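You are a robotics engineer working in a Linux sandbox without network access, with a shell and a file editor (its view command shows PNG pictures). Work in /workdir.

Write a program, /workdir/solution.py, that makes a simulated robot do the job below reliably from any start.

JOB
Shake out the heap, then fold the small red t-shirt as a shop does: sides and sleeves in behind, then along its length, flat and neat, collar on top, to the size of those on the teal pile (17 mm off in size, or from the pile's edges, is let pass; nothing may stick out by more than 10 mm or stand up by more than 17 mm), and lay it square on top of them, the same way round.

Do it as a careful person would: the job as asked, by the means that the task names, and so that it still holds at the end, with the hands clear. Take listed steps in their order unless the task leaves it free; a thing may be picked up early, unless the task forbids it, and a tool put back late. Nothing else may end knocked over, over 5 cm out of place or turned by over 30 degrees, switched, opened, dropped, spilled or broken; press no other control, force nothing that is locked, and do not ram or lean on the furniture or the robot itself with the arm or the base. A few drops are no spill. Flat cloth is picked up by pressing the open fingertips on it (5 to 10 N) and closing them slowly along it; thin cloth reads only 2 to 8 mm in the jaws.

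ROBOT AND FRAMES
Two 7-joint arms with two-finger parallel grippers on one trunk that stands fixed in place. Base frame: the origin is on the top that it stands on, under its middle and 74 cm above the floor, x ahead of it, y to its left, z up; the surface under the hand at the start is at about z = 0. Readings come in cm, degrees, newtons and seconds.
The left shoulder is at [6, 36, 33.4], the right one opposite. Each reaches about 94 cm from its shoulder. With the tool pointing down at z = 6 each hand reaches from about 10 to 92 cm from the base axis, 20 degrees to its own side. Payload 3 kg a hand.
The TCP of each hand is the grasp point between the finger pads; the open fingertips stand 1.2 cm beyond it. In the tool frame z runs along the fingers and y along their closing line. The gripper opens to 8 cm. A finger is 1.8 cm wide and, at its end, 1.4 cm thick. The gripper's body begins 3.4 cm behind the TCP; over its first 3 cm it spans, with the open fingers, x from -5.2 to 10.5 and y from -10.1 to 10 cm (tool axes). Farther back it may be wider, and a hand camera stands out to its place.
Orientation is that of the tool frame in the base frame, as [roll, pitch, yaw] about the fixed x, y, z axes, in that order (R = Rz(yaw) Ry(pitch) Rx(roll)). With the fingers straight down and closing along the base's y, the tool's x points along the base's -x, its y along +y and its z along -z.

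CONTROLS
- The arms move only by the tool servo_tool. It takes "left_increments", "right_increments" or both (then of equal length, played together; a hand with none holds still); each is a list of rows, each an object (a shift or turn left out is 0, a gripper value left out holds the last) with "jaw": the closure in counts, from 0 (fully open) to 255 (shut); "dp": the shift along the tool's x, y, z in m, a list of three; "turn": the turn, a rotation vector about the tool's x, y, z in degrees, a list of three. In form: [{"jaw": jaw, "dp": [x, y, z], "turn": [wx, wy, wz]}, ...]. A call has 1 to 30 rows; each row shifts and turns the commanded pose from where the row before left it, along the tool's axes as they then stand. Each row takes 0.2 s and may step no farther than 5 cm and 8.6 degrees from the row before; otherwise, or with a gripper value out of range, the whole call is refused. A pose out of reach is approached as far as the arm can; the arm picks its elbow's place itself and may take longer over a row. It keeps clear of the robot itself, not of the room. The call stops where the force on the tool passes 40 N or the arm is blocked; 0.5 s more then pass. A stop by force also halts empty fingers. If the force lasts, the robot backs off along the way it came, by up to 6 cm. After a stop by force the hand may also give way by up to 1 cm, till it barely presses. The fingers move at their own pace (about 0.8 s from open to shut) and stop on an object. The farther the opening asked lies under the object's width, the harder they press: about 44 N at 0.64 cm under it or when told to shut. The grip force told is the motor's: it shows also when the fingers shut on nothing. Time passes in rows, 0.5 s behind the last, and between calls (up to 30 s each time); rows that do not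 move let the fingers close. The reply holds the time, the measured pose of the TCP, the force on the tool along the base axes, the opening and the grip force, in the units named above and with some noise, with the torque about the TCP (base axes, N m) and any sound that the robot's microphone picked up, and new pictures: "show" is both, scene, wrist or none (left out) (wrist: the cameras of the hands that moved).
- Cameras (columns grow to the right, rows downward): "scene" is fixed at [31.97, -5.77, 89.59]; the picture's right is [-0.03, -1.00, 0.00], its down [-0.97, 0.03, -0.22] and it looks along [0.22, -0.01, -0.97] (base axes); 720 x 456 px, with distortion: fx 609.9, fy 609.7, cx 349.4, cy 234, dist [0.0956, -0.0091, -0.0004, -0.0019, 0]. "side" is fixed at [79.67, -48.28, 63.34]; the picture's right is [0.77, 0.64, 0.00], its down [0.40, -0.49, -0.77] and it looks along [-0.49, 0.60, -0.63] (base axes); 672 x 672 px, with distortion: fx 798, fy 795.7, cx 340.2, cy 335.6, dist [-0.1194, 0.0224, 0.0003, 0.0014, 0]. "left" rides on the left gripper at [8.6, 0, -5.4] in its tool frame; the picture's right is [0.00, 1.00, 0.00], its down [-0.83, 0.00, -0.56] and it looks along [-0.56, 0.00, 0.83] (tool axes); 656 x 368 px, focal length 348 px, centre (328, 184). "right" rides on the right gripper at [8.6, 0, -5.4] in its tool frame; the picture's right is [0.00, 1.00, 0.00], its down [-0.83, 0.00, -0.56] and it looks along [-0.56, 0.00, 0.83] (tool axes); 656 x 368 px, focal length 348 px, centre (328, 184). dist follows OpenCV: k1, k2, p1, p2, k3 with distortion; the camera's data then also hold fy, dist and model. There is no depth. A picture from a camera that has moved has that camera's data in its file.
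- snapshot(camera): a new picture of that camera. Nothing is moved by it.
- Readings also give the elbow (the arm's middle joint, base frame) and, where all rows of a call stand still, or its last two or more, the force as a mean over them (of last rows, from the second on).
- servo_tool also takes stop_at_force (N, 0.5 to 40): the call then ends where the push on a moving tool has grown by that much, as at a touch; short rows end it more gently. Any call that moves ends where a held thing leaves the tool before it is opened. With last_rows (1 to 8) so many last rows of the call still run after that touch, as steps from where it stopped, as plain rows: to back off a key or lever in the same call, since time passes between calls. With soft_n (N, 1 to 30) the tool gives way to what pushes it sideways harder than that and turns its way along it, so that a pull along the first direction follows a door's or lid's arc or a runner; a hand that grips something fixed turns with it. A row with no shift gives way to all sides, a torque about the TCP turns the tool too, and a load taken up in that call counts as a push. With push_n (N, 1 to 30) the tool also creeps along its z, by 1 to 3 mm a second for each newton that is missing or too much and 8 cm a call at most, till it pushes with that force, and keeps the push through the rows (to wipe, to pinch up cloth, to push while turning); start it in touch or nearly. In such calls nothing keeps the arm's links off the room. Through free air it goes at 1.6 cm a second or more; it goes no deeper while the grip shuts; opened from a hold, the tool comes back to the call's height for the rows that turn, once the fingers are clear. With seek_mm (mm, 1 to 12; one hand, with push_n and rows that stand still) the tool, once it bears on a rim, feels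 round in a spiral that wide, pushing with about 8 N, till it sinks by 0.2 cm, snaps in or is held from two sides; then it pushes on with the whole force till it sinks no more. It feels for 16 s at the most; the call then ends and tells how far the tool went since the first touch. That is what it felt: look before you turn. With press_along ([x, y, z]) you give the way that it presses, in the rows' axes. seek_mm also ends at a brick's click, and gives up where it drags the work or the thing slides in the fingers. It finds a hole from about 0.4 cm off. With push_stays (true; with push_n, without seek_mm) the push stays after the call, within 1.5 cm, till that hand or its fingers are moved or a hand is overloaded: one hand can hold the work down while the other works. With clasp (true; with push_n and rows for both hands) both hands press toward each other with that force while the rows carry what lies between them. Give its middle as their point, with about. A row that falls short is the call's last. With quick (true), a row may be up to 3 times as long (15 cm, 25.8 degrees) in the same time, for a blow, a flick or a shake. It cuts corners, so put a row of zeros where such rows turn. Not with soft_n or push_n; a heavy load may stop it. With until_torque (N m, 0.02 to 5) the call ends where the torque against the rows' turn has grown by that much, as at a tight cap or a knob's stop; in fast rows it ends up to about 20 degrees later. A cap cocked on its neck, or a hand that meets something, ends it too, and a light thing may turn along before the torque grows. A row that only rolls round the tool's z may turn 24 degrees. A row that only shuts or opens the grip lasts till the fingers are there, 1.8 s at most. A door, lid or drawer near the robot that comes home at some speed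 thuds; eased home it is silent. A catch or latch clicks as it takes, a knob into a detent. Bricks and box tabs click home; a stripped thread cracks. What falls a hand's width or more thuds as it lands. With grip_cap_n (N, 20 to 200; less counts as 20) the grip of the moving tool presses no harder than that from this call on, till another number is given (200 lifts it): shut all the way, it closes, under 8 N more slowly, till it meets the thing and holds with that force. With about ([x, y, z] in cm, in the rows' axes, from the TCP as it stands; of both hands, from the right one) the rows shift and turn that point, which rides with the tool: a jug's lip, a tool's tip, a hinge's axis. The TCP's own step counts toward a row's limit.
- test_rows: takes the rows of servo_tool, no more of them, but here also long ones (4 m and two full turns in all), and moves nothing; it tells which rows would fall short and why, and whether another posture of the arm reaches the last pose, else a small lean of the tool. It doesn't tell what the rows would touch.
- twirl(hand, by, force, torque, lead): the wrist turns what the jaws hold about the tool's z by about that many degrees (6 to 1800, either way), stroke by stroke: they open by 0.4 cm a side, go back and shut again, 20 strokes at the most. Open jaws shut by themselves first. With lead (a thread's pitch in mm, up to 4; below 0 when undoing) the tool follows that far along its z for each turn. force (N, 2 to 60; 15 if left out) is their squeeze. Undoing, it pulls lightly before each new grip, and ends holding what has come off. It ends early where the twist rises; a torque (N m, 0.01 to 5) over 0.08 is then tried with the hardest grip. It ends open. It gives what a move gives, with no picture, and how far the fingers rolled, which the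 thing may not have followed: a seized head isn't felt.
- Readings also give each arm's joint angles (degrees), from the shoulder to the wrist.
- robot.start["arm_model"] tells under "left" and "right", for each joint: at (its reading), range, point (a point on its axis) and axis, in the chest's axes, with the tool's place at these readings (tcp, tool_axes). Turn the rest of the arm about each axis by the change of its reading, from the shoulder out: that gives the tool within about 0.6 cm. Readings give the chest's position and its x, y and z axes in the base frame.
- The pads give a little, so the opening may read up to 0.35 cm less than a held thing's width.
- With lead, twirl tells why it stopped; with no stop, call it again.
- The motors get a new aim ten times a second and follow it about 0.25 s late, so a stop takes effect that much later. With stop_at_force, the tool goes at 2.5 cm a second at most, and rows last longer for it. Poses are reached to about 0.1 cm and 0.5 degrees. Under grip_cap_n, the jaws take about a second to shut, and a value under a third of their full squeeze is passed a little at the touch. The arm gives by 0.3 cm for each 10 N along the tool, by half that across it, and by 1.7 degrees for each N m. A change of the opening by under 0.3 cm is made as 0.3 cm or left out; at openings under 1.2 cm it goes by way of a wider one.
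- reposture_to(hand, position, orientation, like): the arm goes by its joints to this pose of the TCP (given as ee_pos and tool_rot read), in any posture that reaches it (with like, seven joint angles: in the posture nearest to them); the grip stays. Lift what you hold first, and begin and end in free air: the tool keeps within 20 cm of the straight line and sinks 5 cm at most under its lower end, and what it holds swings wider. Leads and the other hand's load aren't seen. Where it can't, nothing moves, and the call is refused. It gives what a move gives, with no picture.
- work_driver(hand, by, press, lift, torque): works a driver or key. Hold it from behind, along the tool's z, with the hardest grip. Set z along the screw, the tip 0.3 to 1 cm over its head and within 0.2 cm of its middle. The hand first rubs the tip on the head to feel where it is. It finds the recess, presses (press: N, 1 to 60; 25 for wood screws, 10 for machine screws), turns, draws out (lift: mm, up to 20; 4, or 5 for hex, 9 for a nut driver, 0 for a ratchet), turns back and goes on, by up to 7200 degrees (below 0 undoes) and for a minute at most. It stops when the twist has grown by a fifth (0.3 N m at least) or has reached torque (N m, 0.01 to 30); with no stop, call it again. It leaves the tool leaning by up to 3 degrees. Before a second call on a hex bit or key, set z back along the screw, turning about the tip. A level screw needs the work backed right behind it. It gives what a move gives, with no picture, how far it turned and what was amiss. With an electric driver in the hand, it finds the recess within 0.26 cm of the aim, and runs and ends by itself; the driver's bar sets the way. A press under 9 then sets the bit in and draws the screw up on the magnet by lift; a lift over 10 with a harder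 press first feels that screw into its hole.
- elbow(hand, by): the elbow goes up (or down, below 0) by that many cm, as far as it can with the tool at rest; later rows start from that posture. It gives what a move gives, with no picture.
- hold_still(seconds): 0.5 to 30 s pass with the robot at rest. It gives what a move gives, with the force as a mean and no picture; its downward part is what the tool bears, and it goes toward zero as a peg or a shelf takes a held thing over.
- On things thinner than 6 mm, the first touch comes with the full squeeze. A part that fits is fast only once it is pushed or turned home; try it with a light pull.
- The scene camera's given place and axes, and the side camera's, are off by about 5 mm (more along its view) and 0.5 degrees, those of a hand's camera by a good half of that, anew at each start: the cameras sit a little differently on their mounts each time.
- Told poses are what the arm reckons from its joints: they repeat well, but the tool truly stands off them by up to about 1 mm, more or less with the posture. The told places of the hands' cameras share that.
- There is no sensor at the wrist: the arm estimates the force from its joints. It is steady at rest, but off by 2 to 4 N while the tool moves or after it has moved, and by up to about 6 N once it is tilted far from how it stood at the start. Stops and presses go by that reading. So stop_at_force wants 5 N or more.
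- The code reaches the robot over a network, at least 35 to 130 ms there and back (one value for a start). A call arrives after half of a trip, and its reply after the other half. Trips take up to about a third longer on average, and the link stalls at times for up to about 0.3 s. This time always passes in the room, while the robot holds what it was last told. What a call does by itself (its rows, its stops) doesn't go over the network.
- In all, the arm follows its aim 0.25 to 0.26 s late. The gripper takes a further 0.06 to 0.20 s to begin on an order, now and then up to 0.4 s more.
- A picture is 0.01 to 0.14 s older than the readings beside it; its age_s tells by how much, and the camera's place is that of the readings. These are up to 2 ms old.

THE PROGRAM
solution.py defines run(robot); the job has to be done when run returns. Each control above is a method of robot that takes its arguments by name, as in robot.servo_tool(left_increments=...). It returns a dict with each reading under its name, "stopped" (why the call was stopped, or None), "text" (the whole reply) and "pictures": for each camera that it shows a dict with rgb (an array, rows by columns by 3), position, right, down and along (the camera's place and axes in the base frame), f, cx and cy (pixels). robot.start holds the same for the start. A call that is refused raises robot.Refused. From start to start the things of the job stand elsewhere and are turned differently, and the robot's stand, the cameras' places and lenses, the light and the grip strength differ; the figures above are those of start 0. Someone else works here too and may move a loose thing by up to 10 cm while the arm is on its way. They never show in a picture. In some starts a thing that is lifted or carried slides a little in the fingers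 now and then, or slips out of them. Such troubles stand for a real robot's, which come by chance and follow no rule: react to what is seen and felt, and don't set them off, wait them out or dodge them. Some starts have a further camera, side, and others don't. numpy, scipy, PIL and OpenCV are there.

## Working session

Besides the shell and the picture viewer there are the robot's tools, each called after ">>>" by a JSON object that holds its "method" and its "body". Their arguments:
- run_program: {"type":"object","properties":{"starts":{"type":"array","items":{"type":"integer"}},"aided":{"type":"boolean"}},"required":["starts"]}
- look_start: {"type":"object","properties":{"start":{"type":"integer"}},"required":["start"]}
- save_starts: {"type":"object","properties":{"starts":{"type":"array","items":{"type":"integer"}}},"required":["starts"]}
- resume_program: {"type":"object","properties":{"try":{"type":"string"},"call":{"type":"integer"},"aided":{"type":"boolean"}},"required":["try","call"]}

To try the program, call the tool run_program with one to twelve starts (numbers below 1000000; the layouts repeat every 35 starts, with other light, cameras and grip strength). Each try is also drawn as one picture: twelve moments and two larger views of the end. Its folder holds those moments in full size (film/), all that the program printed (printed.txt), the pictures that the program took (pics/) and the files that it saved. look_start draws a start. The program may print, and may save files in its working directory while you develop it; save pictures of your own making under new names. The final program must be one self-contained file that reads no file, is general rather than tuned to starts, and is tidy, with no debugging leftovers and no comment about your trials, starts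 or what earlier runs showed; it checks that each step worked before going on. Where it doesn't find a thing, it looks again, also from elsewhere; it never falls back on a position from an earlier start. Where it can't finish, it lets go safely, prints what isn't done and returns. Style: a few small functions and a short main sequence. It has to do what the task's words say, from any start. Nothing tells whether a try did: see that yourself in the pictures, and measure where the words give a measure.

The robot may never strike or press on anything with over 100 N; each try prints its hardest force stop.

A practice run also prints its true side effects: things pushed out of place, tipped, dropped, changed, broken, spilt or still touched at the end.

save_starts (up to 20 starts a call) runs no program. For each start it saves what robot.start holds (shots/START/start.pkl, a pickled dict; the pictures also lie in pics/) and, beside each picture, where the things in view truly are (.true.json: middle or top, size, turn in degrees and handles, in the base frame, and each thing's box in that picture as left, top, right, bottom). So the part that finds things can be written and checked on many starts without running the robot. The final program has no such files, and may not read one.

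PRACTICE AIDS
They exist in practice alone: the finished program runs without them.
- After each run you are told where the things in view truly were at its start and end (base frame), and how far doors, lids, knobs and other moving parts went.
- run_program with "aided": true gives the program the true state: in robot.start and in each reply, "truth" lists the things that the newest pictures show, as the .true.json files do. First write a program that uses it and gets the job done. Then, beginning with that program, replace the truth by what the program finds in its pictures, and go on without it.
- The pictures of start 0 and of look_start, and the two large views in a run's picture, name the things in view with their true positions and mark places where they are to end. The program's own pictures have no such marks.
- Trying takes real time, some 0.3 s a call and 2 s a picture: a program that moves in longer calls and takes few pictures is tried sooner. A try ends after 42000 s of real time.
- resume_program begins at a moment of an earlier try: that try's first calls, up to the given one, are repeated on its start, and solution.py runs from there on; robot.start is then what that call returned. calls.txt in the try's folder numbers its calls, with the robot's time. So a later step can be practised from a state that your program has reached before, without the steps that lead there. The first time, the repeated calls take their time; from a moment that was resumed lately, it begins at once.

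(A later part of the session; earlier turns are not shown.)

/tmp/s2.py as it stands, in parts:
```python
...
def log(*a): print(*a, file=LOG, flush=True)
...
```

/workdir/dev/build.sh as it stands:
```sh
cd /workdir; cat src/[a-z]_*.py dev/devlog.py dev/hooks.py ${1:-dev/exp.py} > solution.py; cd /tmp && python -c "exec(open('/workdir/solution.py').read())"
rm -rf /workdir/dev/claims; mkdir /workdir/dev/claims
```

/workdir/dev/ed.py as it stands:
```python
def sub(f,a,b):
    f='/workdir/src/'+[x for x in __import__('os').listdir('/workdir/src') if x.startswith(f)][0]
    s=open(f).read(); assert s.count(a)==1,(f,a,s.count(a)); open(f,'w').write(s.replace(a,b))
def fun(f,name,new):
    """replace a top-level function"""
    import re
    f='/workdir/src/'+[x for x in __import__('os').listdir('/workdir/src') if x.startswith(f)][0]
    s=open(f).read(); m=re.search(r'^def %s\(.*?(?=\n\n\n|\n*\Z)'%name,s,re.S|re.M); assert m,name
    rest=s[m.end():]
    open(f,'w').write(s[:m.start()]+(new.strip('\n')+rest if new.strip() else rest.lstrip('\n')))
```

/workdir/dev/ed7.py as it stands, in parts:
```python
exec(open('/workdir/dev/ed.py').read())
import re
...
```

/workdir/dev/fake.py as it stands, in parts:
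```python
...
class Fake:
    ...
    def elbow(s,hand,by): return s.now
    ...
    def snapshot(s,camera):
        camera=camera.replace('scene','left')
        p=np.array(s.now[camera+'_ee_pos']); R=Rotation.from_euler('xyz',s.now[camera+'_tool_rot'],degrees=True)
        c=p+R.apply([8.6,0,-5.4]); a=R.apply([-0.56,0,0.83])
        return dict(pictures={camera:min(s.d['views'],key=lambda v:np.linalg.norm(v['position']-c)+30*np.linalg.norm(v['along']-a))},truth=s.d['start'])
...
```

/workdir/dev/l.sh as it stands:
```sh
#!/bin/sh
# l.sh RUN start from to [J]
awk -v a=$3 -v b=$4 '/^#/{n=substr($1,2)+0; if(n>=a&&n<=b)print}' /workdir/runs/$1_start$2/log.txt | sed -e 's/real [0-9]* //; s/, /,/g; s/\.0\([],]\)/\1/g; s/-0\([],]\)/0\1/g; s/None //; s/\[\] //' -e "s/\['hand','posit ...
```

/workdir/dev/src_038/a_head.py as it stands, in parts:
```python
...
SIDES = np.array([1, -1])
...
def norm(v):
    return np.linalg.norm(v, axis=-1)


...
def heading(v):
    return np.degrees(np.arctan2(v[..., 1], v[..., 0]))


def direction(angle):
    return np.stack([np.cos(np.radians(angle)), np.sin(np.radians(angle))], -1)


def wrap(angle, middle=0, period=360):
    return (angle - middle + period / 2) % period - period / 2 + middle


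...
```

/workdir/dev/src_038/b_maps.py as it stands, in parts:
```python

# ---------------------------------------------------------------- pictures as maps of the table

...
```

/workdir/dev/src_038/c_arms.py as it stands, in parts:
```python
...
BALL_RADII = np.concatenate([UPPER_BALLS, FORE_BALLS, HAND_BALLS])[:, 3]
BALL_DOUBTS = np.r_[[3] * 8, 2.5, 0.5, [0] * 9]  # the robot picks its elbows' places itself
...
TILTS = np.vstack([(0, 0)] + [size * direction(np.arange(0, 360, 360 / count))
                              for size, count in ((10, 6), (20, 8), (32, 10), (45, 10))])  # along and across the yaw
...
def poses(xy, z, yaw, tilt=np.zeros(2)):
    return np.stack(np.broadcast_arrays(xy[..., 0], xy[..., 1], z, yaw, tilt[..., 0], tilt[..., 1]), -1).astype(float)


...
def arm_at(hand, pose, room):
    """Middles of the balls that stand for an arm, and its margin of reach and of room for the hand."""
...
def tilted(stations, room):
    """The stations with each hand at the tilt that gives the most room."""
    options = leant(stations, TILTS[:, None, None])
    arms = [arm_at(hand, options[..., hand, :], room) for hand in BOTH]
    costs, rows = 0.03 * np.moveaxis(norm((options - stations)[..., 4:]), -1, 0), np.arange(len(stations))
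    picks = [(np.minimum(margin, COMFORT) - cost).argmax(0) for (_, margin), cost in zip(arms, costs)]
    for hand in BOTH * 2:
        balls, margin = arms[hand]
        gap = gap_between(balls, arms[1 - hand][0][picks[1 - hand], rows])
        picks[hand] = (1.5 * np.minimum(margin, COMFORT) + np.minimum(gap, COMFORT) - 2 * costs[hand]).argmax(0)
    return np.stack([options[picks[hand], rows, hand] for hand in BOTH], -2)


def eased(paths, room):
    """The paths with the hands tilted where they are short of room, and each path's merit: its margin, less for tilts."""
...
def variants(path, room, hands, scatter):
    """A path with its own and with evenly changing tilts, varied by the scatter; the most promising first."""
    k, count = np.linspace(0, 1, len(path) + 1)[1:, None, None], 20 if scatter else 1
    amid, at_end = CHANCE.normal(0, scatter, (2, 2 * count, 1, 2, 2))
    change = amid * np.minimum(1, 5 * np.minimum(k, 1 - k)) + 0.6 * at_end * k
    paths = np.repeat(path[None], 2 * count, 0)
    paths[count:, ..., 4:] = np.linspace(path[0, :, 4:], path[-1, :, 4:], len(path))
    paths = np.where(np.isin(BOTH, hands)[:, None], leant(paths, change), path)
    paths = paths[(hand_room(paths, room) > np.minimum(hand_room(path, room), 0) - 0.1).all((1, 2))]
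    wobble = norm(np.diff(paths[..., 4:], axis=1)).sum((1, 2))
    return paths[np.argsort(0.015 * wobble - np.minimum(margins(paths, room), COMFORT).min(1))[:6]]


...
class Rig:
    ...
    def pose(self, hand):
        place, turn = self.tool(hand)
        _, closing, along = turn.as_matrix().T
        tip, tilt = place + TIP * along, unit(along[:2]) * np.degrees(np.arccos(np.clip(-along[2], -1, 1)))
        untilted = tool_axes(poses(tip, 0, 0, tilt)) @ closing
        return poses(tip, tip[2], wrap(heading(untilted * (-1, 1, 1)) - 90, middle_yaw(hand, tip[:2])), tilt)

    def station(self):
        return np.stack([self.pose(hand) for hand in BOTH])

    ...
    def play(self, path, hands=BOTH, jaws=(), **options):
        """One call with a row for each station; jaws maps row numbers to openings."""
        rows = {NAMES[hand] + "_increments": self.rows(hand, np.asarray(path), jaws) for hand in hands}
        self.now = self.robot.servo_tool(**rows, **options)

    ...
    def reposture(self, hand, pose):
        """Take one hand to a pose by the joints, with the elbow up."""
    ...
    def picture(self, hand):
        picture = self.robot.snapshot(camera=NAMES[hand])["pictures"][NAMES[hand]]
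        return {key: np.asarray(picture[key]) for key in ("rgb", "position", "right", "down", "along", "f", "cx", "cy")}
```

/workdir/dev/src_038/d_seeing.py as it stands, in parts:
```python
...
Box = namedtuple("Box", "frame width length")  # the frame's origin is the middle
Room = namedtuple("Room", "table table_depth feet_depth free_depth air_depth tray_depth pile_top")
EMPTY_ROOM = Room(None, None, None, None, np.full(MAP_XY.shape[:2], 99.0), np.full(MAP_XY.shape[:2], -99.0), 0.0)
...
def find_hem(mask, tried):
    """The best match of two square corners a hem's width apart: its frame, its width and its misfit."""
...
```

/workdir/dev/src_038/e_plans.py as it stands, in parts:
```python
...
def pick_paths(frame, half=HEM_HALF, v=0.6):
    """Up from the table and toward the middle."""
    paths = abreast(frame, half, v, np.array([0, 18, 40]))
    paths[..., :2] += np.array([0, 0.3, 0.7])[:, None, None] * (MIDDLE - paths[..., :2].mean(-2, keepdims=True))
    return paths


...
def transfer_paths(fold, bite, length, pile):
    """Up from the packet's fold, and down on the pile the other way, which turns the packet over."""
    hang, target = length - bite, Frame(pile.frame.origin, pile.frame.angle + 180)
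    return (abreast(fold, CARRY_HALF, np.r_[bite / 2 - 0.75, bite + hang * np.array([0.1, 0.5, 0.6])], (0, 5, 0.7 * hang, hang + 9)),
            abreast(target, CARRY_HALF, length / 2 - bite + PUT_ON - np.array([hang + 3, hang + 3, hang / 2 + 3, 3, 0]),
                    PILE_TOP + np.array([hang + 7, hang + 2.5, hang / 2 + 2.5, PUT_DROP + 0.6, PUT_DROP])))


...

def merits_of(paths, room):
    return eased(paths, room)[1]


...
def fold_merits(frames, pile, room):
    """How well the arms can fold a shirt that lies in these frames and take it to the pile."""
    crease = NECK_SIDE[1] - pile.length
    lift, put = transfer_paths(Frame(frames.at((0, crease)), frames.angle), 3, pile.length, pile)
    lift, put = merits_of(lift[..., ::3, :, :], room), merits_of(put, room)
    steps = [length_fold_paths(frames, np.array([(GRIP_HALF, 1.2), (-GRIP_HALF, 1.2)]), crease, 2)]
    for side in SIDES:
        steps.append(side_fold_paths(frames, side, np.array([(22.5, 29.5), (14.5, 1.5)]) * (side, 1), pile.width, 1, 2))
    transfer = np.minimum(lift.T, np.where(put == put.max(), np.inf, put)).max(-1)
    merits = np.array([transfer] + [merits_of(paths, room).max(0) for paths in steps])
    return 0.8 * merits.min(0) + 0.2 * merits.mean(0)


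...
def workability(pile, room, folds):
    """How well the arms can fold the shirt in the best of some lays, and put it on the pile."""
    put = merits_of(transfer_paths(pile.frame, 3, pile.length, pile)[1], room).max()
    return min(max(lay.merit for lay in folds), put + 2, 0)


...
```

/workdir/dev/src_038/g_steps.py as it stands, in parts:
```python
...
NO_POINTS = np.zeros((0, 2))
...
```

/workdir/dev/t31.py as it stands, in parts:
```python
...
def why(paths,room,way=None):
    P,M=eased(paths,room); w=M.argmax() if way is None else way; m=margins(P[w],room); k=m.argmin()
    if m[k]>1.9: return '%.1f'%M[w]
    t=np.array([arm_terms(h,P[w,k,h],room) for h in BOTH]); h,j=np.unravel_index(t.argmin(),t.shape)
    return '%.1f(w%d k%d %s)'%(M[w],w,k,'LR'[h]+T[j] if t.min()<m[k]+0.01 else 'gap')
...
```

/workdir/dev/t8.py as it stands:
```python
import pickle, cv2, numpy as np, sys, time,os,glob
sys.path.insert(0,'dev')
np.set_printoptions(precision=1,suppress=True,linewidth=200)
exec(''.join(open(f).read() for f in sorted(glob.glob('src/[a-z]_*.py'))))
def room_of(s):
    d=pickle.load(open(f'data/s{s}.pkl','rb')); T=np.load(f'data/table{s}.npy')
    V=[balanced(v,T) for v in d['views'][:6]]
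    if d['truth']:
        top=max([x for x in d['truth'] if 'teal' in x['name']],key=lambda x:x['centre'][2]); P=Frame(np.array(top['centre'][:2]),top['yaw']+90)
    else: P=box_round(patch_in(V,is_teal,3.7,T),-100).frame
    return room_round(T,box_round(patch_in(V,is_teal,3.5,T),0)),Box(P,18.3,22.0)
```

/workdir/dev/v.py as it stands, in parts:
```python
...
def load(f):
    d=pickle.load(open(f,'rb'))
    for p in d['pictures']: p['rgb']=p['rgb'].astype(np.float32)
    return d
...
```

View /workdir/viz/a.jpg

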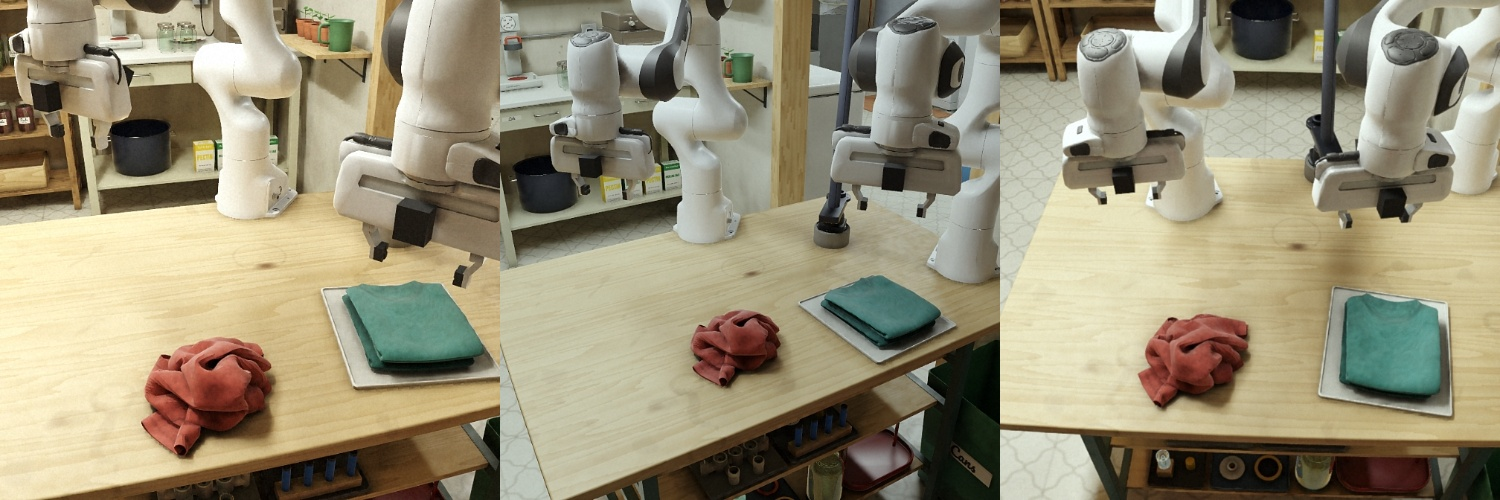

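```bash
cd /workdir; cat > dev/e39.py <<'F'
def experiment(rig):
    print(rig.now['stopped'])
    ims = []
    for c in ('scene', 'side'):
        try: ims.append(rig.robot.snapshot(camera=c)['pictures'][c]['rgb'])
        except Exception as e: print(e)
    rig.play([rig.station()] * 3, (1,), {0: 5})
    p = rig.pose(0); e = np.array(rig.now['left_elbow']); target = (e + p[:3] + (0, 0, 20)) / 2
    for xy in ((50, -12), (30, -18)):
        xy = np.array(xy, float); a = heading(target[:2] - xy)
        try:
            rig.reposture(1, poses(xy, 45, a, 65 * direction(a))); ims.append(rig.picture(1)['rgb'])
        except Exception as e: print(e)
    cv2.imwrite('my.jpg', np.hstack([cv2.resize(i, (i.shape[1] * 330 // i.shape[0], 330)) for i in ims])[:, :, ::-1])
    r = rig.robot.elbow(hand='left', by=10); print(r['stopped'], r['left_elbow'], r['left_joint angles'])
F
sh dev/build.sh dev/e39.py; python -c "
import pickle
m=pickle.load(open('/workdir/shots/0/start.pkl','rb'))['arm_model']['left']; print([j['range'] for j in m['joints']] if 'joints' in m else m)"
```

```text
{'at': [15.19, -1.22, 6.1, 130.42, 0.19, 50.83, 21.22], 'range': [[-164.0, 164.0], [-99.0, 99.0], [-164.0, 164.0], [6.0, 174.0], [-164.0, 164.0], [-33.0, 179.0], [-209.0, 119.0]], 'point': [[6.0, 36.0, 0.0], [6.0, 36.0, 0.0], [5.35, 36.18, 31.6], [13.03, 33.18, 31.77], [45.63, 20.52, 13.89], [45.63, 20.52, 13.89], [53.83, 17.34, 3.19]], 'axis': [[0.0, 0.0, -1.0], [0.2621, 0.965, 0.0], [0.0206, -0.0056, -0.9998], [0.3631, 0.9317, 0.0023], [-0.7225, 0.28, 0.6321], [0.3612, 0.9325, -0.0002], [0.0006, 0.0, 1.0]], 'slides': [False, False, False, False, False, False, False], 'tcp': [53.82, 17.34, -6.81], 'tool_axes': [[-1.0, -0.0008, 0.0006], [-0.0008, 1.0, 0.0], [-0.0006, 0.0, -1.0]]}
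```

>>> {"method": "resume_program", "body": {"try": "038_start298", "call": 170}}

```text
start 298: the program ran to its end; ended at 326 s after 8 calls; force stops 0; side effects: child tee is still touched; picture: runs/039_start298/film.png
truly, at the start (base frame, cm): small red t-shirt middle [55.4, -9.1, 3.1], its own corners (two of the hem, then the upper outer ends) [[57.1, -6.1, 0.8], [54.7, -7.3, 0.1], [45.4, -6.3, 0.1], [64.0, -14.9, 0.2]], the middle of its top edge [53.2, -13.2, 0.2], 21% lying open; folded teal t-shirt middle [34.6, 17.3, 3.6], turned 142.0 degrees; folded teal t-shirt middle [34.3, 16.0, 1.5], turned 139.0 degrees; t-shirt tray middle [34.7, 16.6, 0.5], turned 141.0 degrees
truly, at the end (base frame, cm): small red t-shirt middle [25.3, 9.9, 11.7], its own corners (two of the hem, then the upper outer ends) [[31.5, 6.3, 5.3], [20.5, 14.8, 6.4], [24.9, 8.6, 7.2], [26.2, 9.2, 3.8]], the middle of its top edge [19.5, 10.4, 0.2], 13% lying open; folded teal t-shirt middle [34.6, 17.3, 3.6], turned 142.0 degrees; folded teal t-shirt middle [34.3, 16.0, 1.5], turned 139.0 degrees; t-shirt tray middle [34.7, 16.6, 0.5], turned 141.0 degrees
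stopped in row 7 (left hand): the arm was blocked (forearm on something outside); the commanded pose is now the measured one
None [2.19, 45.8, 64.3] [57.2, -32.6, -14.8, 162.0, 14.8, 62.8, -0.9]
```

View /workdir/runs/039_start298/my.jpg

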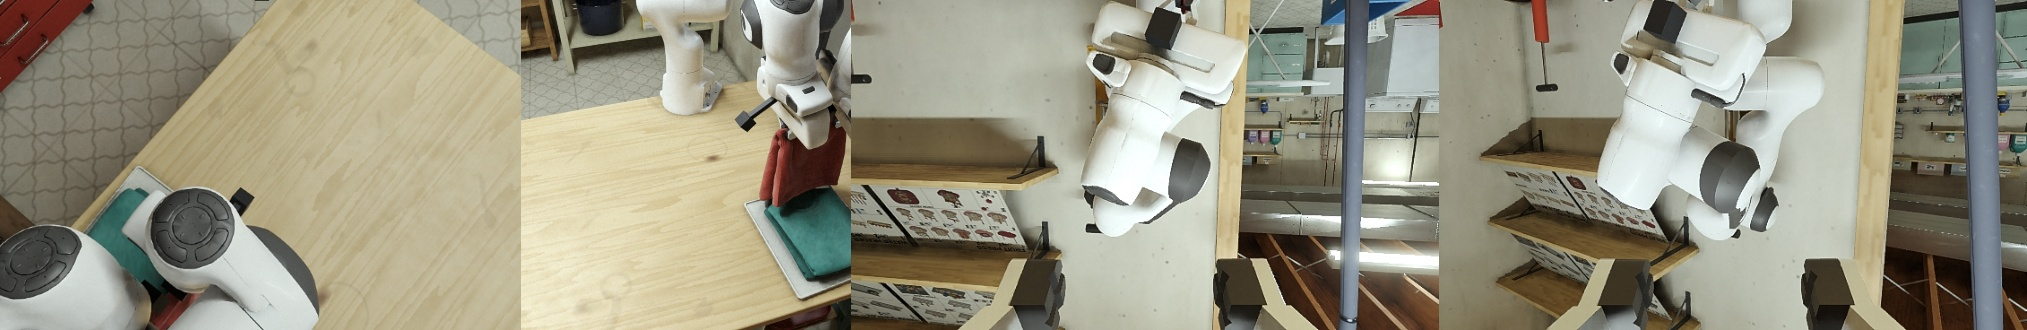

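```bash
cd /workdir; cat > dev/t45.py <<'F'
import re,glob,sys,numpy as np
np.set_printoptions(precision=1,suppress=True,linewidth=200)
for f in sorted(sum([glob.glob(f'/workdir/runs/{r}_start*/log.txt') for r in sys.argv[1:]],[])):
    on=False; last=None
    for l in open(f):
        if l.startswith('#'):
            p=np.array([eval(x) for x in re.findall(r' [lr] (\[[^\]]*\])',l)]); g=[float(x) for x in re.findall(r' g(-?[\d.]+)',l)]
            y=np.radians(p[:,3]); last=np.r_[p[:,4]*np.cos(y)+p[:,5]*np.sin(y),g]
            if on: A.append(last)
        elif l.startswith('NOTE pinched'): on=True; A=[last]; U=[]
        if re.match('NOTE (pinched|over|put)',l):
            x=np.array([float(v) for v in re.findall(r'-?\d+\.?\d*',l.split('[[')[1])]).reshape(5,3); U.append(x[:2,0])
        if l.startswith('NOTE put'): on=False; A=np.array(A); d=A[:,:2]-A[0,:2]; out='%s a0 %3.0f %3.0f dL %3.0f %3.0f dR %3.0f %3.0f end %3.0f %3.0f g %.2f %.2f u'%(f[14:17]+'/'+f[23:26],*A[0,:2],d[:,0].min(),d[:,0].max(),d[:,1].min(),d[:,1].max(),*d[-1],*A[-1,2:])+' '.join(str(u.round().astype(int)) for u in U)
        if l.startswith('NOTE pile') and 'out' in dir() and out:
            x=[float(v) for v in re.findall(r'-?\d+\.?\d*',l.split('[[')[1])]; print(out,'W %.1f L %.1f du %.1f'%(x[0],x[1],(x[4]+x[6])/2)); out=None
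F
python dev/t45.py 031 032 033 034 035 036 038
```

```text
035/210 a0  10   0 dL   0  22 dR  -0   0 end  22  -0 g 0.74 0.75 u[-2  2] [-4  4] [-4  4] W 19.8 L 23.9 du 0.7
035/213 a0  10  -0 dL -10  26 dR  -0  36 end -10  36 g 0.38 0.57 u[-2  2] [-2  4] [-3  7] W 18.7 L 24.7 du -0.1
035/215 a0  10  -5 dL  -0  10 dR   0   5 end  10   5 g 0.73 0.70 u[-1  2] [-5  2] [-5  3] W 17.8 L 23.7 du 0.0
035/218 a0   5   0 dL   0  21 dR  -1  10 end   5  10 g 0.70 0.62 u[-2  2] [-7  3] [-7  3] W 19.4 L 24.3 du 0.4
035/219 a0   5  -0 dL   0  27 dR  -0  21 end   5  21 g 0.46 0.84 u[-1  2] [-5  4] [-5  5] W 20.4 L 24.0 du 0.0
035/235 a0  13  14 dL -13  23 dR -14  12 end -13  12 g 0.69 0.22 u[-2  5] [-8  3] [-9  6] W 22.3 L 25.2 du -0.1
036/247 a0  14  -0 dL  -4  18 dR   0  14 end  -4  14 g 0.68 0.62 u[-1  5] [-5  2] [-5  4] W 20.0 L 23.6 du -0.1
036/249 a0  14  14 dL  -0  30 dR -40   0 end  22 -40 g 0.18 0.66 u[ 1 -2] [10 -7] [  9 -10] W 23.4 L 24.7 du -0.4
036/251 a0  14   5 dL   0  18 dR  -5   0 end  18  -5 g 0.71 0.80 u[-2  3] [-4  4] [-4  4] W 19.7 L 23.5 du 0.1
036/257 a0  14  14 dL -14  12 dR -14  22 end -14  22 g 0.49 0.35 u[0 2] [-5  4] [-4  4] W 19.4 L 23.3 du 0.1
036/260 a0  14   0 dL   0  31 dR  -1  14 end   7  14 g 0.80 0.70 u[-2  2] [-5  4] [-5  4] W 18.6 L 22.4 du 0.8
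036/260 a0  14   0 dL   0  31 dR  -1  14 end   7  14 g 0.68 0.78 u[-2  1] [-5  3] [-5  2] W 19.4 L 23.8 du 0.7
036/274 a0  14  14 dL -14  22 dR -14  22 end -14  22 g 0.65 0.72 u[-1  0] [-5  3] [-5  4] W 19.4 L 22.7 du 0.5
036/278 a0  14   5 dL   0  18 dR  -5   0 end  18  -5 g 0.78 0.78 u[-1  2] [-6  4] [-6  3] W 19.4 L 23.5 du 1.0
038/284 a0  14  14 dL  -0  30 dR -29   0 end  22 -29 g 0.69 0.57 u[ 0 -3] [ 2 -7] [  2 -10] W 19.4 L 22.6 du -1.6
038/284 a0  14  14 dL  -0  31 dR -28   0 end  22 -28 g 0.73 0.73 u[ 0 -4] [ 4 -9] [ 4 -9] W 19.3 L 23.4 du -1.1
038/290 a0  14  14 dL -44  18 dR -14  27 end -14  -8 g 0.68 0.27 u[-2  2] [-10  12] [-11  12] W 23.1 L 23.2 du -0.4
038/290 a0  14  10 dL -47  18 dR  -9  34 end -14  -4 g 0.72 0.65 u[-1  4] [-2 10] [-4  9] W 21.8 L 23.5 du -0.8
038/300 a0  10   0 dL   0  22 dR  -1   0 end  22  -0 g 0.67 0.70 u[-2  3] [-5  2] [-7  2] W 19.1 L 22.5 du 0.1
038/307 a0  14  14 dL -14  22 dR -14  12 end -14  12 g 0.72 0.42 u[0 6] [-6  3] [-5  2] W 18.8 L 22.2 du 0.2
038/310 a0  14   5 dL   0   6 dR  -5   5 end   6   5 g 0.67 0.39 u[-1  4] [-3  5] [-4  5] W 20.5 L 23.7 du 0.0
038/313 a0  14   5 dL   0  18 dR  -5   0 end  18  -5 g 0.80 0.56 u[-1  3] [-5  6] [-6  5] W 19.7 L 23.6 du 0.8
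```

```bash
cd /workdir; python - <<'F'
exec(open('/workdir/dev/ed.py').read())
fun('c','leant','''
def leant(pose, tilt, room):
    """The pose tilted farther along its yaw and across it; on the table, where both fingers have to touch, only along."""
    along, across = direction(pose[..., 3]), direction(pose[..., 3] + 90)
    roll = np.maximum(tilt[..., :1], room.least_roll - (pose[..., 4:] * along).sum(-1, keepdims=True))
    pitch = np.where(pose[..., 2:3] < 4, 0, tilt[..., 1:])
    return poses(pose, pose[..., 2], pose[..., 3], pose[..., 4:] + roll * along + pitch * across)
''')
sub('c','leant(stations, TILTS[:, None, None])','leant(stations, TILTS[:, None, None], room)')
sub('c','leant(paths, change)','leant(paths, change, room)')
sub('d','tray_depth pile_top")','tray_depth pile_top least_roll", defaults=[-90])')
sub('e','''def merits_of(''','''def carrying(room):
    """The room for hands that carry the packet: were they to point apart, its sides would swing out."""
    return room._replace(least_roll=-4)


def merits_of(''')
sub('e','merits_of(lift[..., ::3, :, :], room), merits_of(put, room)','merits_of(lift[..., ::3, :, :], carrying(room)), merits_of(put, carrying(room))')
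sub('e','pile.length, pile)[1], room).max()','pile.length, pile)[1], carrying(room)).max()')
F
cat > dev/t46.py <<'F'
exec(open('dev/t31.py').read().split("if __name__")[0])
for s in range(35):
    try: room,pile=room_of(s)
    except Exception as e: continue
    p=transfer_paths(pile.frame,3,21.2,pile)[1]
    a,b=merits_of(p,room).max(),merits_of(p,carrying(room)).max()
    if b<0.5: print(s,pile.frame.origin,round(wrap(pile.frame.angle)),why(p,room),why(p,carrying(room)))
F
python dev/t46.py
cat > dev/t47.py <<'F'
exec(open('dev/t8.py').read())
import re
R=[]
for f in sorted(glob.glob('runs/03[68]_start*/log.txt')):
    for l in open(f):
        if l.startswith('#') and ' servo J' in l:
            p=np.array([eval(x) for x in re.findall(r' [lr] (\[[^\]]*\])',l)]); J=[np.array(eval(x)) for x in re.findall(r'\[[^\]]*\]',l.split(' servo J')[1])]
            for h in BOTH:
                e=arm_at(h,p[h],EMPTY_ROOM)[0][3:5].mean(0); R.append((J[h][3],norm(e-J[2+h]),SIDES[h]*J[2+h][1],J[2+h][0]))
R=np.array(R)
for a in range(100,175,8):
    m=(R[:,0]>=a)&(R[:,0]<a+8)
    if m.any(): print(a,m.sum(),np.percentile(R[m,1],[50,90,99]),np.percentile(R[m,2],[50,90,99]))
F
python dev/t47.py
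```

```text
3 [37.  48.9] -171 -3.1(w0 k4 Rfar) -3.1(w0 k4 Rfar)
4 [26.1 16.2] -103 -0.3(w1 k0 gap) -0.2(w1 k0 gap)
10 [26.2 22. ] -146 -12.4(w1 k0 gap) -12.5(w1 k0 gap)
12 [50.5 39.4] -162 -4.2(w0 k4 Rfar) -4.2(w0 k4 Rfar)
16 [31.4 15.9] -139 -1.0(w0 k4 Lair) -2.7(w0 k2 Lnear)
18 [34.6 17.3] -128 -2.3(w0 k4 Lair) -2.3(w0 k2 Lnear)
23 [57.4 32.4] -173 0.2(w0 k4 Rfar) 0.2(w0 k4 Rfar)
27 [39.8 50.1] -162 -7.3(w0 k4 Rhand) -7.3(w0 k4 Rhand)
29 [45.9 43. ] -162 -4.5(w0 k4 Rfar) -4.5(w0 k4 Rfar)
34 [43.  48.4] 164 -0.4(w0 k1 gap) -0.1(w0 k1 gap)
100 364 [ 0.9  4.2 12.1] [29. 34. 40.]
108 579 [ 1.   5.  16.7] [26. 37. 41.]
116 648 [ 1.5  5.5 12.6] [24.  37.3 43. ]
124 742 [ 2.   6.  12.4] [26. 40. 46.]
132 653 [ 1.3  4.2 14.6] [27.  39.  44.5]
140 648 [ 0.7  3.7 13.7] [34.  38.  49.5]
148 471 [ 1.4  5.2 12.2] [32. 38. 46.]
156 666 [ 1.7  5.6 16. ] [30.  39.5 50. ]
164 154 [ 1.2  7.1 22.4] [30.5 39.  50.5]
172 5 [ 9.6 25.5 26.3] [36.  40.2 40.9]
```

```bash
cd /workdir; cat > dev/t48.py <<'F'
exec(open('dev/t8.py').read())
for st in ([[32.9,-11.5,34.8,-20.5,-6.8,13.1],[42.1,-20.1,46.9,-0.1,-45,0]],[[42.2,-1.2,23.5,-28.2,-6,11.9],[42,-20.2,47,0.2,-45.1,0]],[[56.3, -12.0, 1.0, -87.3, 0.9, -14.1],[56.9, -24.0, 1.0, 92.4, 0.1, 9.8]]):
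    st=np.array(st); a,b=(arm_at(h,st[h],EMPTY_ROOM)[0] for h in BOTH); d=norm(a[:,None]-b)-np.add.outer(*[BALL_RADII+BALL_DOUBTS]*2); i,j=np.unravel_index(d.argmin(),d.shape); print(d.min(),i,j,a[i],b[j])
room,pile=room_of(18)
exec(open('/workdir/dev/v.py').read().split("if __name__")[0])
d=load(sorted(glob.glob('runs/038_start298/look*.pkl'))[-1]); hem,w,m=find_hem(d['mask'],NO_POINTS); P,M=eased(pick_paths(hem,w/2-1.6),room); print(P[0,0],M)
F
python dev/t48.py; grep "passed" runs/038*/log.txt | grep -v NOTE| wc -l;  grep "force on the tool" runs/038*/log.txt | grep -v NOTE | sed 's/real.*clk [0-9.]*//; s/log.txt//; s/, /,/g; s/: the force on the[^[]*//; s/ J .*//' | cut -c15-200
```

```text
-1.7269470003372636 11 16 [ 35.9 -17.2  59.4] [ 41.4 -20.1  57.5]
0.23846729298274738 11 14 [44.8 -6.4 48.2] [ 48.  -13.4  53. ]
1.9153423850577465 9 9 [44.2 -8.1 22.4] [ 47.5 -20.5  23.8]
[[ 36.9 -44.8   0.   36.9  -8.   -6. ]
 [ 59.7 -27.7   0.  216.9   0.    0. ]] [-9.  -6.7]
11
284/:#36  l [27.3,-19.4,47.0,-64.0,3.4,-7.4] F[0.9,-1.2,-0.2] g0.34 r [36.7,-38.7,47.0,116.0,-24.0,14.0] F[-1.6,3.2,0.7] g0.36 stopped in row 7 (left hand)['stop_at_force'] 30 servo
284/:#200  l [41.9,-12.0,47.0,-14.4,20.0,-13.0] F[-1.2,1.8,-0.2] g0.27 r [68.8,-19.0,47.0,165.7,-0.1,0.1] F[-0.7,1.4,0.2] g0.25 stopped in row 5 (left hand)['stop_at_force'] 5 servo
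284/:#395  l [31.2,-9.2,47.0,-59.6,0.4,-0.6] F[1.0,-0.6,1.9] g0.32 r [53.3,-46.9,47.0,120.6,-0.0,-0.0] F[-2.1,2.7,0.2] g0.21 stopped in row 24 (left hand)['stop_at_force'] 24 servo
284/:#429  l [40.6,-11.3,47.0,-9.9,29.7,-9.0] F[2.7,1.8,0.9] g0.29 r [68.4,-16.3,46.9,169.9,-0.0,-0.1] F[-2.8,1.7,-0.3] g0.23 stopped in row 6 (left hand)['stop_at_force'] 6 servo
284/:#472  l [41.6,-13.6,47.1,2.8,-32.4,-29.0] F[3.3,1.5,-0.5] g0.25 r [70.8,-12.1,47.0,183.3,-1.4,19.1] F[-4.5,0.6,-0.5] g0.25 stopped in row 8 (left hand)['stop_at_force'] 8 servo
284/:#517  l [40.0,-11.3,47.0,-10.1,31.6,-5.6] F[2.8,1.2,1.8] g0.25 r [69.0,-16.3,46.9,170.0,-0.1,0.2] F[-4.2,0.2,0.9] g0.36 stopped in row 4 (left hand)['stop_at_force'] 4 servo
290/:#73  l [55.3,-1.3,47.0,-70.2,0.5,-1.4] F[2.0,-3.9,-1.6] g0.42 r [69.7,-41.2,47.0,109.9,0.2,0.1] F[-2.5,2.8,0.7] g0.3 stopped in row 23 (left hand)['stop_at_force'] 25 servo
290/:#369  l [39.8,-8.9,47.0,-40.1,-7.1,-8.9] F[1.8,-1.1,-2.0] g0.34 r [63.3,-28.5,47.0,139.9,0.1,0.3] F[-3.1,0.5,-1.6] g0.3 stopped in row 13 (left hand)['stop_at_force'] 27 servo
290/:#431  l [23.3,-16.9,0.0,2.4,-0.1,-0.0] F[0.8,0.6,-0.9] g1.22 r [67.7,-14.9,0.3,182.2,0.3,0.2] F[-0.9,0.2,1.3] g1.18 stopped in row 5 (left hand)[] 10 servo
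296/:#36  l [46.0,-2.8,47.0,-63.9,-0.0,-0.4] F[-0.1,-0.3,1.7] g0.44 r [66.3,-44.2,47.1,116.2,-0.1,-0.0] F[-1.6,2.0,-0.6] g0.3 stopped in row 27 (left hand)['stop_at_force'] 27 servo
296/:#246  l [35.4,-13.0,47.0,-60.2,4.8,-7.8] F[-0.1,-1.2,0.0] g0.41 r [51.7,-41.6,46.9,119.7,0.0,0.1] F[-2.5,2.0,-0.5] g0.3 stopped in row 18 (right hand)['stop_at_force'] 30 servo
296/:#310  l [39.3,-12.0,0.5,-94.4,-0.0,-0.4] F[-0.6,2.3,3.2] g2.67 r [35.8,-51.4,0.2,85.2,-0.5,0.4] F[1.2,-1.2,9.7] g2.9 stopped in row 2 (right hand)[] 10 servo
296/:#347  l [18.8,-15.8,0.3,-49.4,0.0,-0.4] F[0.0,1.9,2.7] g1.06 r [45.1,-46.6,0.4,130.7,0.2,0.4] F[-1.2,-0.7,0.4] g1.01 stopped in row 5 (right hand)[] 10 servo
298/:#35  l [54.4,-1.7,47.0,-68.7,0.4,-1.0] F[2.1,-2.6,-1.2] g0.43 r [70.1,-41.7,47.1,111.6,0.2,-0.0] F[-2.1,0.2,-0.2] g0.29 stopped in row 25 (left hand)['stop_at_force'] 26 servo
298/:#242  l [45.3,-7.8,47.0,-60.1,2.9,-4.4] F[0.8,-2.2,-2.2] g0.35 r [60.9,-35.1,46.9,119.3,0.1,0.0] F[-3.4,0.1,0.8] g0.2 stopped in row 14 (left hand)['stop_at_force'] 27 servo
299/:#108  l [32.9,-11.5,34.8,-20.5,-6.8,13.1] F[0.2,0.7,-2.2] g2.43 r [42.1,-20.1,46.9,-0.1,-45.0,-0.0] F[0.1,-1.4,-0.2] g2.4 stopped (right hand)['hand','position','orientation','like'
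299/:#171  l [24.3,2.8,47.0,-10.0,4.9,3.4] F[4.1,-0.6,-1.2] g0.27 r [65.1,-4.7,47.1,169.7,8.1,-1.4] F[-3.7,1.4,-0.9] g0.29 stopped in row 23 (left hand)['stop_at_force'] 26 servo
299/:#321  l [40.2,3.6,47.1,-110.0,0.1,0.1] F[0.7,-2.0,-1.9] g0.27 r [30.3,-23.7,47.0,70.3,-26.7,-17.7] F[1.4,2.5,-1.9] g0.27 stopped in row 4 (left hand)['stop_at_force'] 4 servo
299/:#394  l [31.9,5.6,0.4,-109.1,0.5,0.0] F[-0.1,0.5,0.8] g0.3 r [25.0,-25.9,0.8,70.9,-10.1,-29.6] F[-1.0,1.5,-0.3] g0.25 stopped in row 10 (right hand)[] 10 servo
300/:#35  l [18.8,-1.7,47.0,-15.0,-5.3,-2.2] F[4.5,0.0,-1.1] g0.58 r [57.2,-12.1,47.1,164.8,33.3,-9.2] F[-1.2,1.9,-2.2] g0.26 stopped in row 22 (left hand)['stop_at_force'] 27 servo
300/:#118  l [11.9,-12.1,0.5,-29.7,-16.8,10.0] F[0.7,-0.2,-0.5] g3.42 r [33.9,-34.6,0.4,150.4,-11.7,7.5] F[-1.8,-1.8,2.2] g3.42 stopped in row 2 (right hand)['push_n'] 4 servo
307/:#178  l [56.7,13.9,47.0,-167.3,22.3,-8.9] F[-0.8,-1.4,0.5] g0.3 r [24.5,6.5,47.0,12.8,-3.8,4.0] F[1.4,1.9,-1.9] g0.27 stopped in row 18 (right hand)['stop_at_force'] 30 servo
307/:#241  l [51.6,11.4,0.2,-159.1,0.3,-0.5] F[1.0,-0.3,1.5] g3.19 r [25.1,1.4,0.3,21.0,0.3,-0.4] F[0.1,-0.8,0.6] g3.23 stopped in row 4 (right hand)['push_n'] 4 servo
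307/:#382  l [28.1,15.2,0.5,0.5,-13.5,-0.4] F[0.7,-0.6,2.4] g3.23 r [56.7,15.7,0.4,180.9,-13.7,-0.3] F[0.1,0.0,1.1] g3.23 stopped in row 4 (left hand)['push_n'] 4 servo
307/:#425  l [31.2,13.7,0.7,-116.8,6.6,12.0] F[-0.8,0.9,2.7] g0.34 r [19.2,-16.1,0.8,63.2,-13.9,-28.6] F[0.3,0.9,0.3] g0.27 stopped in row 9 (right hand)[] 10 servo
307/:#459  l [24.3,-22.0,0.4,-26.0,9.0,-4.2] F[-0.7,0.6,3.1] g3.61 r [37.0,-28.1,0.4,154.1,-12.3,6.7] F[0.0,-0.6,0.9] g3.65 stopped in row 7 (right hand)['push_n'] 7 servo
307/:#460  l [24.3,-22.0,0.4,-26.0,9.0,-4.2] F[-0.8,0.8,2.0] g3.61 r [37.0,-28.1,0.3,154.0,-12.3,6.9] F[-0.3,-1.1,2.4] g3.65 stopped in row 1 (right hand)['push_n'] 4 servo
310/:#70  l [28.2,4.2,47.0,-18.8,9.5,4.4] F[1.1,-0.2,0.4] g0.45 r [67.6,-9.5,47.1,160.7,25.5,-8.7] F[-1.9,0.0,0.6] g0.28 stopped in row 24 (left hand)['stop_at_force'] 27 servo
313/:#35  l [23.4,-7.1,46.9,-14.3,3.6,-0.6] F[3.2,-1.1,-1.5] g0.4 r [64.5,-17.7,47.1,165.8,27.6,-6.7] F[-5.2,1.5,-0.7] g0.24 stopped in row 25 (right hand)['stop_at_force'] 27 servo
```

```bash
cd /workdir; python dev/v.py 038 307 296 299 tags=survey S=3.2 n=9 "u=(-30,30)" "v=(-11,49)"
```

```text
(no output)
```

View /workdir/viz/a.jpg

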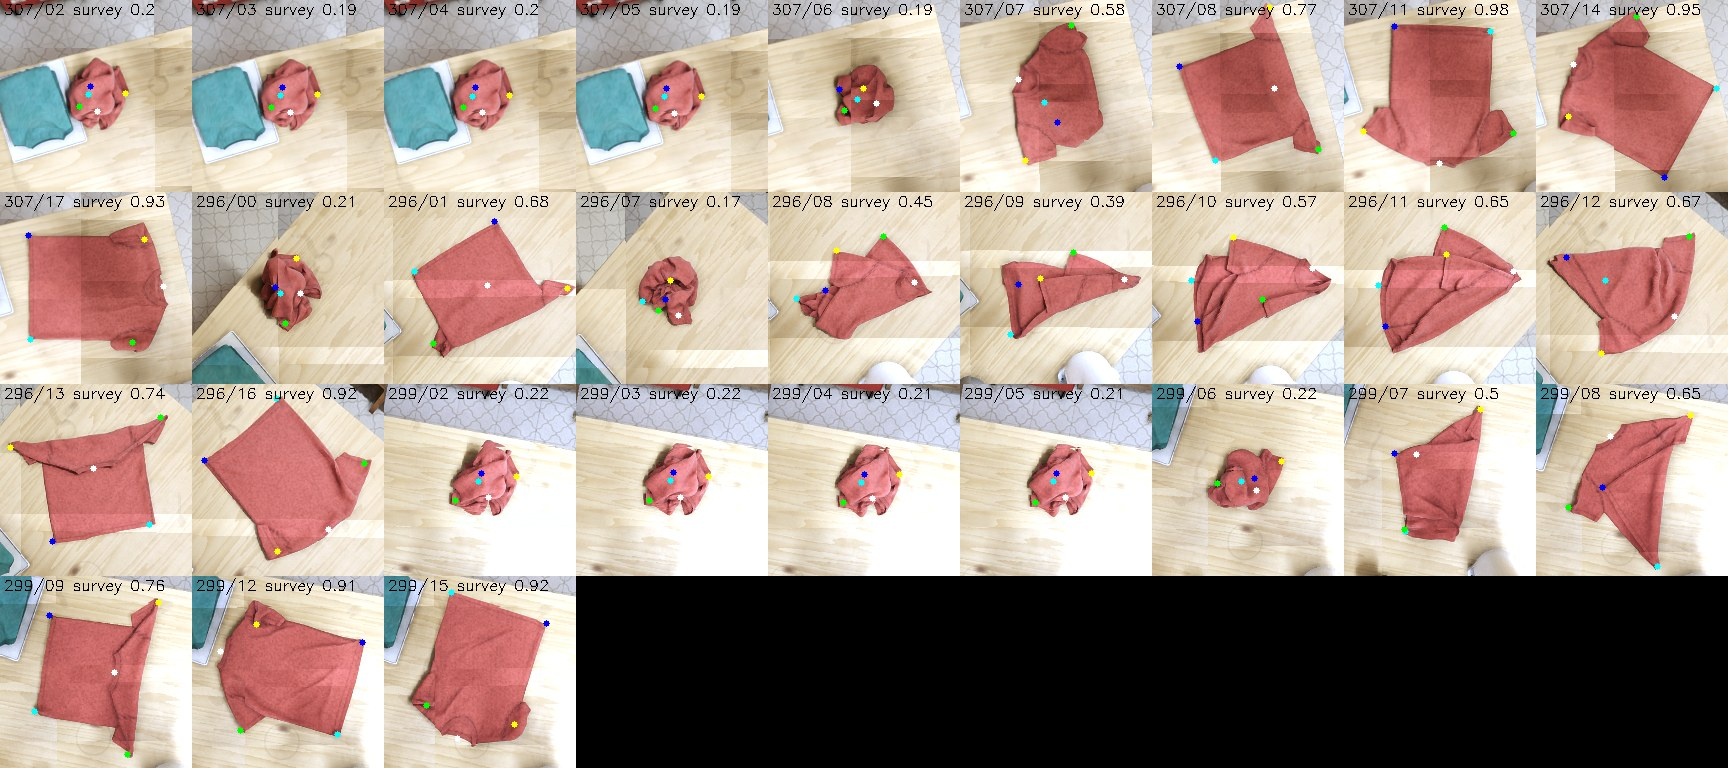

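```bash
cd /workdir; sh dev/l.sh 038 307 48 122 | grep -E "push_n|10 servo| 1 servo" | cut -c1-150; echo;  sh dev/l.sh 038 299 48 145 | grep -E "10 servo| 1 servo" | cut -c1-150
```

```text
#58 l [57.3,20.4,0.8,-169.6,-19.7,-3.7] g3.5 r [39.5,17.2,0.9,10.5,19.7,4] g3.5 ['push_n'] 7 servo
#59 l [57.1,20.4,0.3,-169.5,-19.2,-3.6] g3.53 r [39.7,17.3,0.6,10.4,19.8,3.8] g3.5 ['push_n'] 4 servo
#60 l [57.1,20.4,0.3,-169.5,-19.4,-3.6] g3.53 r [39.7,17.3,0.6,10.4,19.8,3.8] g3.5 ['push_n'] 6 servo
#61 l [57.2,20.2,0.3,-169.5,-19.2,-3.6] g0.0 r [39.9,17.3,0.6,10.5,19.7,3.9] g0.3 10 servo
#62 l [57.2,20.3,0.9,-169.5,-19.3,-3.6] g0.0 r [39.9,17.2,1.2,10.4,19.7,3.7] g0.3 1 servo
#84 l [57.7,19.4,0.7,-172.1,-19.8,-2.5] g3.5 r [39.6,16.8,0.8,8.1,19.9,2.8] g3.5 ['push_n'] 7 servo
#85 l [57.6,19.4,0.3,-172,-19.4,-2.7] g3.5 r [39.8,16.9,0.5,8.1,19.9,2.7] g3.5 ['push_n'] 4 servo
#86 l [57.6,19.4,0.3,-172,-19.4,-2.7] g3.5 r [39.8,16.9,0.5,8.1,19.9,2.7] g3.5 ['push_n'] 6 servo
#87 l [57.7,19.4,0.3,-172,-19.8,-2.9] g0.0 r [40,16.9,0.5,7.8,19.9,3.1] g0.3 10 servo
#88 l [57.6,19.4,0.9,-172,-19.9,-2.9] g0.0 r [40.1,16.8,1,7.8,19.9,2.9] g0.3 1 servo
#110 l [57.8,19,0.8,-172.9,-13.5,-1.6] g3.5 r [39.9,16.8,0.7,7,20,2.4] g3.53 ['push_n'] 7 servo
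#111 l [57.7,19,0.2,-172.9,-13.3,-1.7] g3.5 r [40.1,16.9,0.4,7,19.9,2.3] g3.53 ['push_n'] 4 servo
#112 l [57.7,19,0.2,-173,-13.3,-1.6] g3.5 r [40.1,16.9,0.4,7,19.9,2.2] g3.53 ['push_n'] 6 servo
#113 l [57.8,18.9,0.2,-173.2,-13.5,-1.5] g0.0 r [40.4,16.9,0.5,7.1,19.7,2.6] g0.42 10 servo
#114 l [57.8,19,1,-173.1,-13.4,-1.6] g0.0 r [40.4,16.8,0.9,7.2,19.6,2.5] g0.42 1 servo

#62 l [45.1,-35.4,0.8,-8.9,23.6,-3.5] g0.77 r [64.1,-38.1,0.2,171.2,12.6,-1.9] g0.0 10 servo
#63 l [45.1,-35.2,1.3,-8.8,23.5,-3.3] g0.75 r [64.1,-38.1,0.9,171.2,12.7,-1.9] g0.0 1 servo
#90 l [44.7,-35.2,0.6,-13.9,13.8,-3.5] g0.73 r [62.9,-39.7,0.2,166,0,-0.2] g0.0 10 servo
#91 l [44.8,-35.1,1.1,-13.9,13.7,-3.5] g0.73 r [62.9,-39.6,0.8,166.1,-0.1,-0.1] g0.0 1 servo
#135 l [46,36,32,-45.1,0.1,0.2] g2.43 r [52.6,-35,1.8,113.5,1.7,-4.7] g0.71 10 servo
#136 l [46,36,32,-45.1,0.1,0.2] g2.43 r [52.5,-35.1,2.5,113.5,1.6,-4.7] g0.41 1 servo
```

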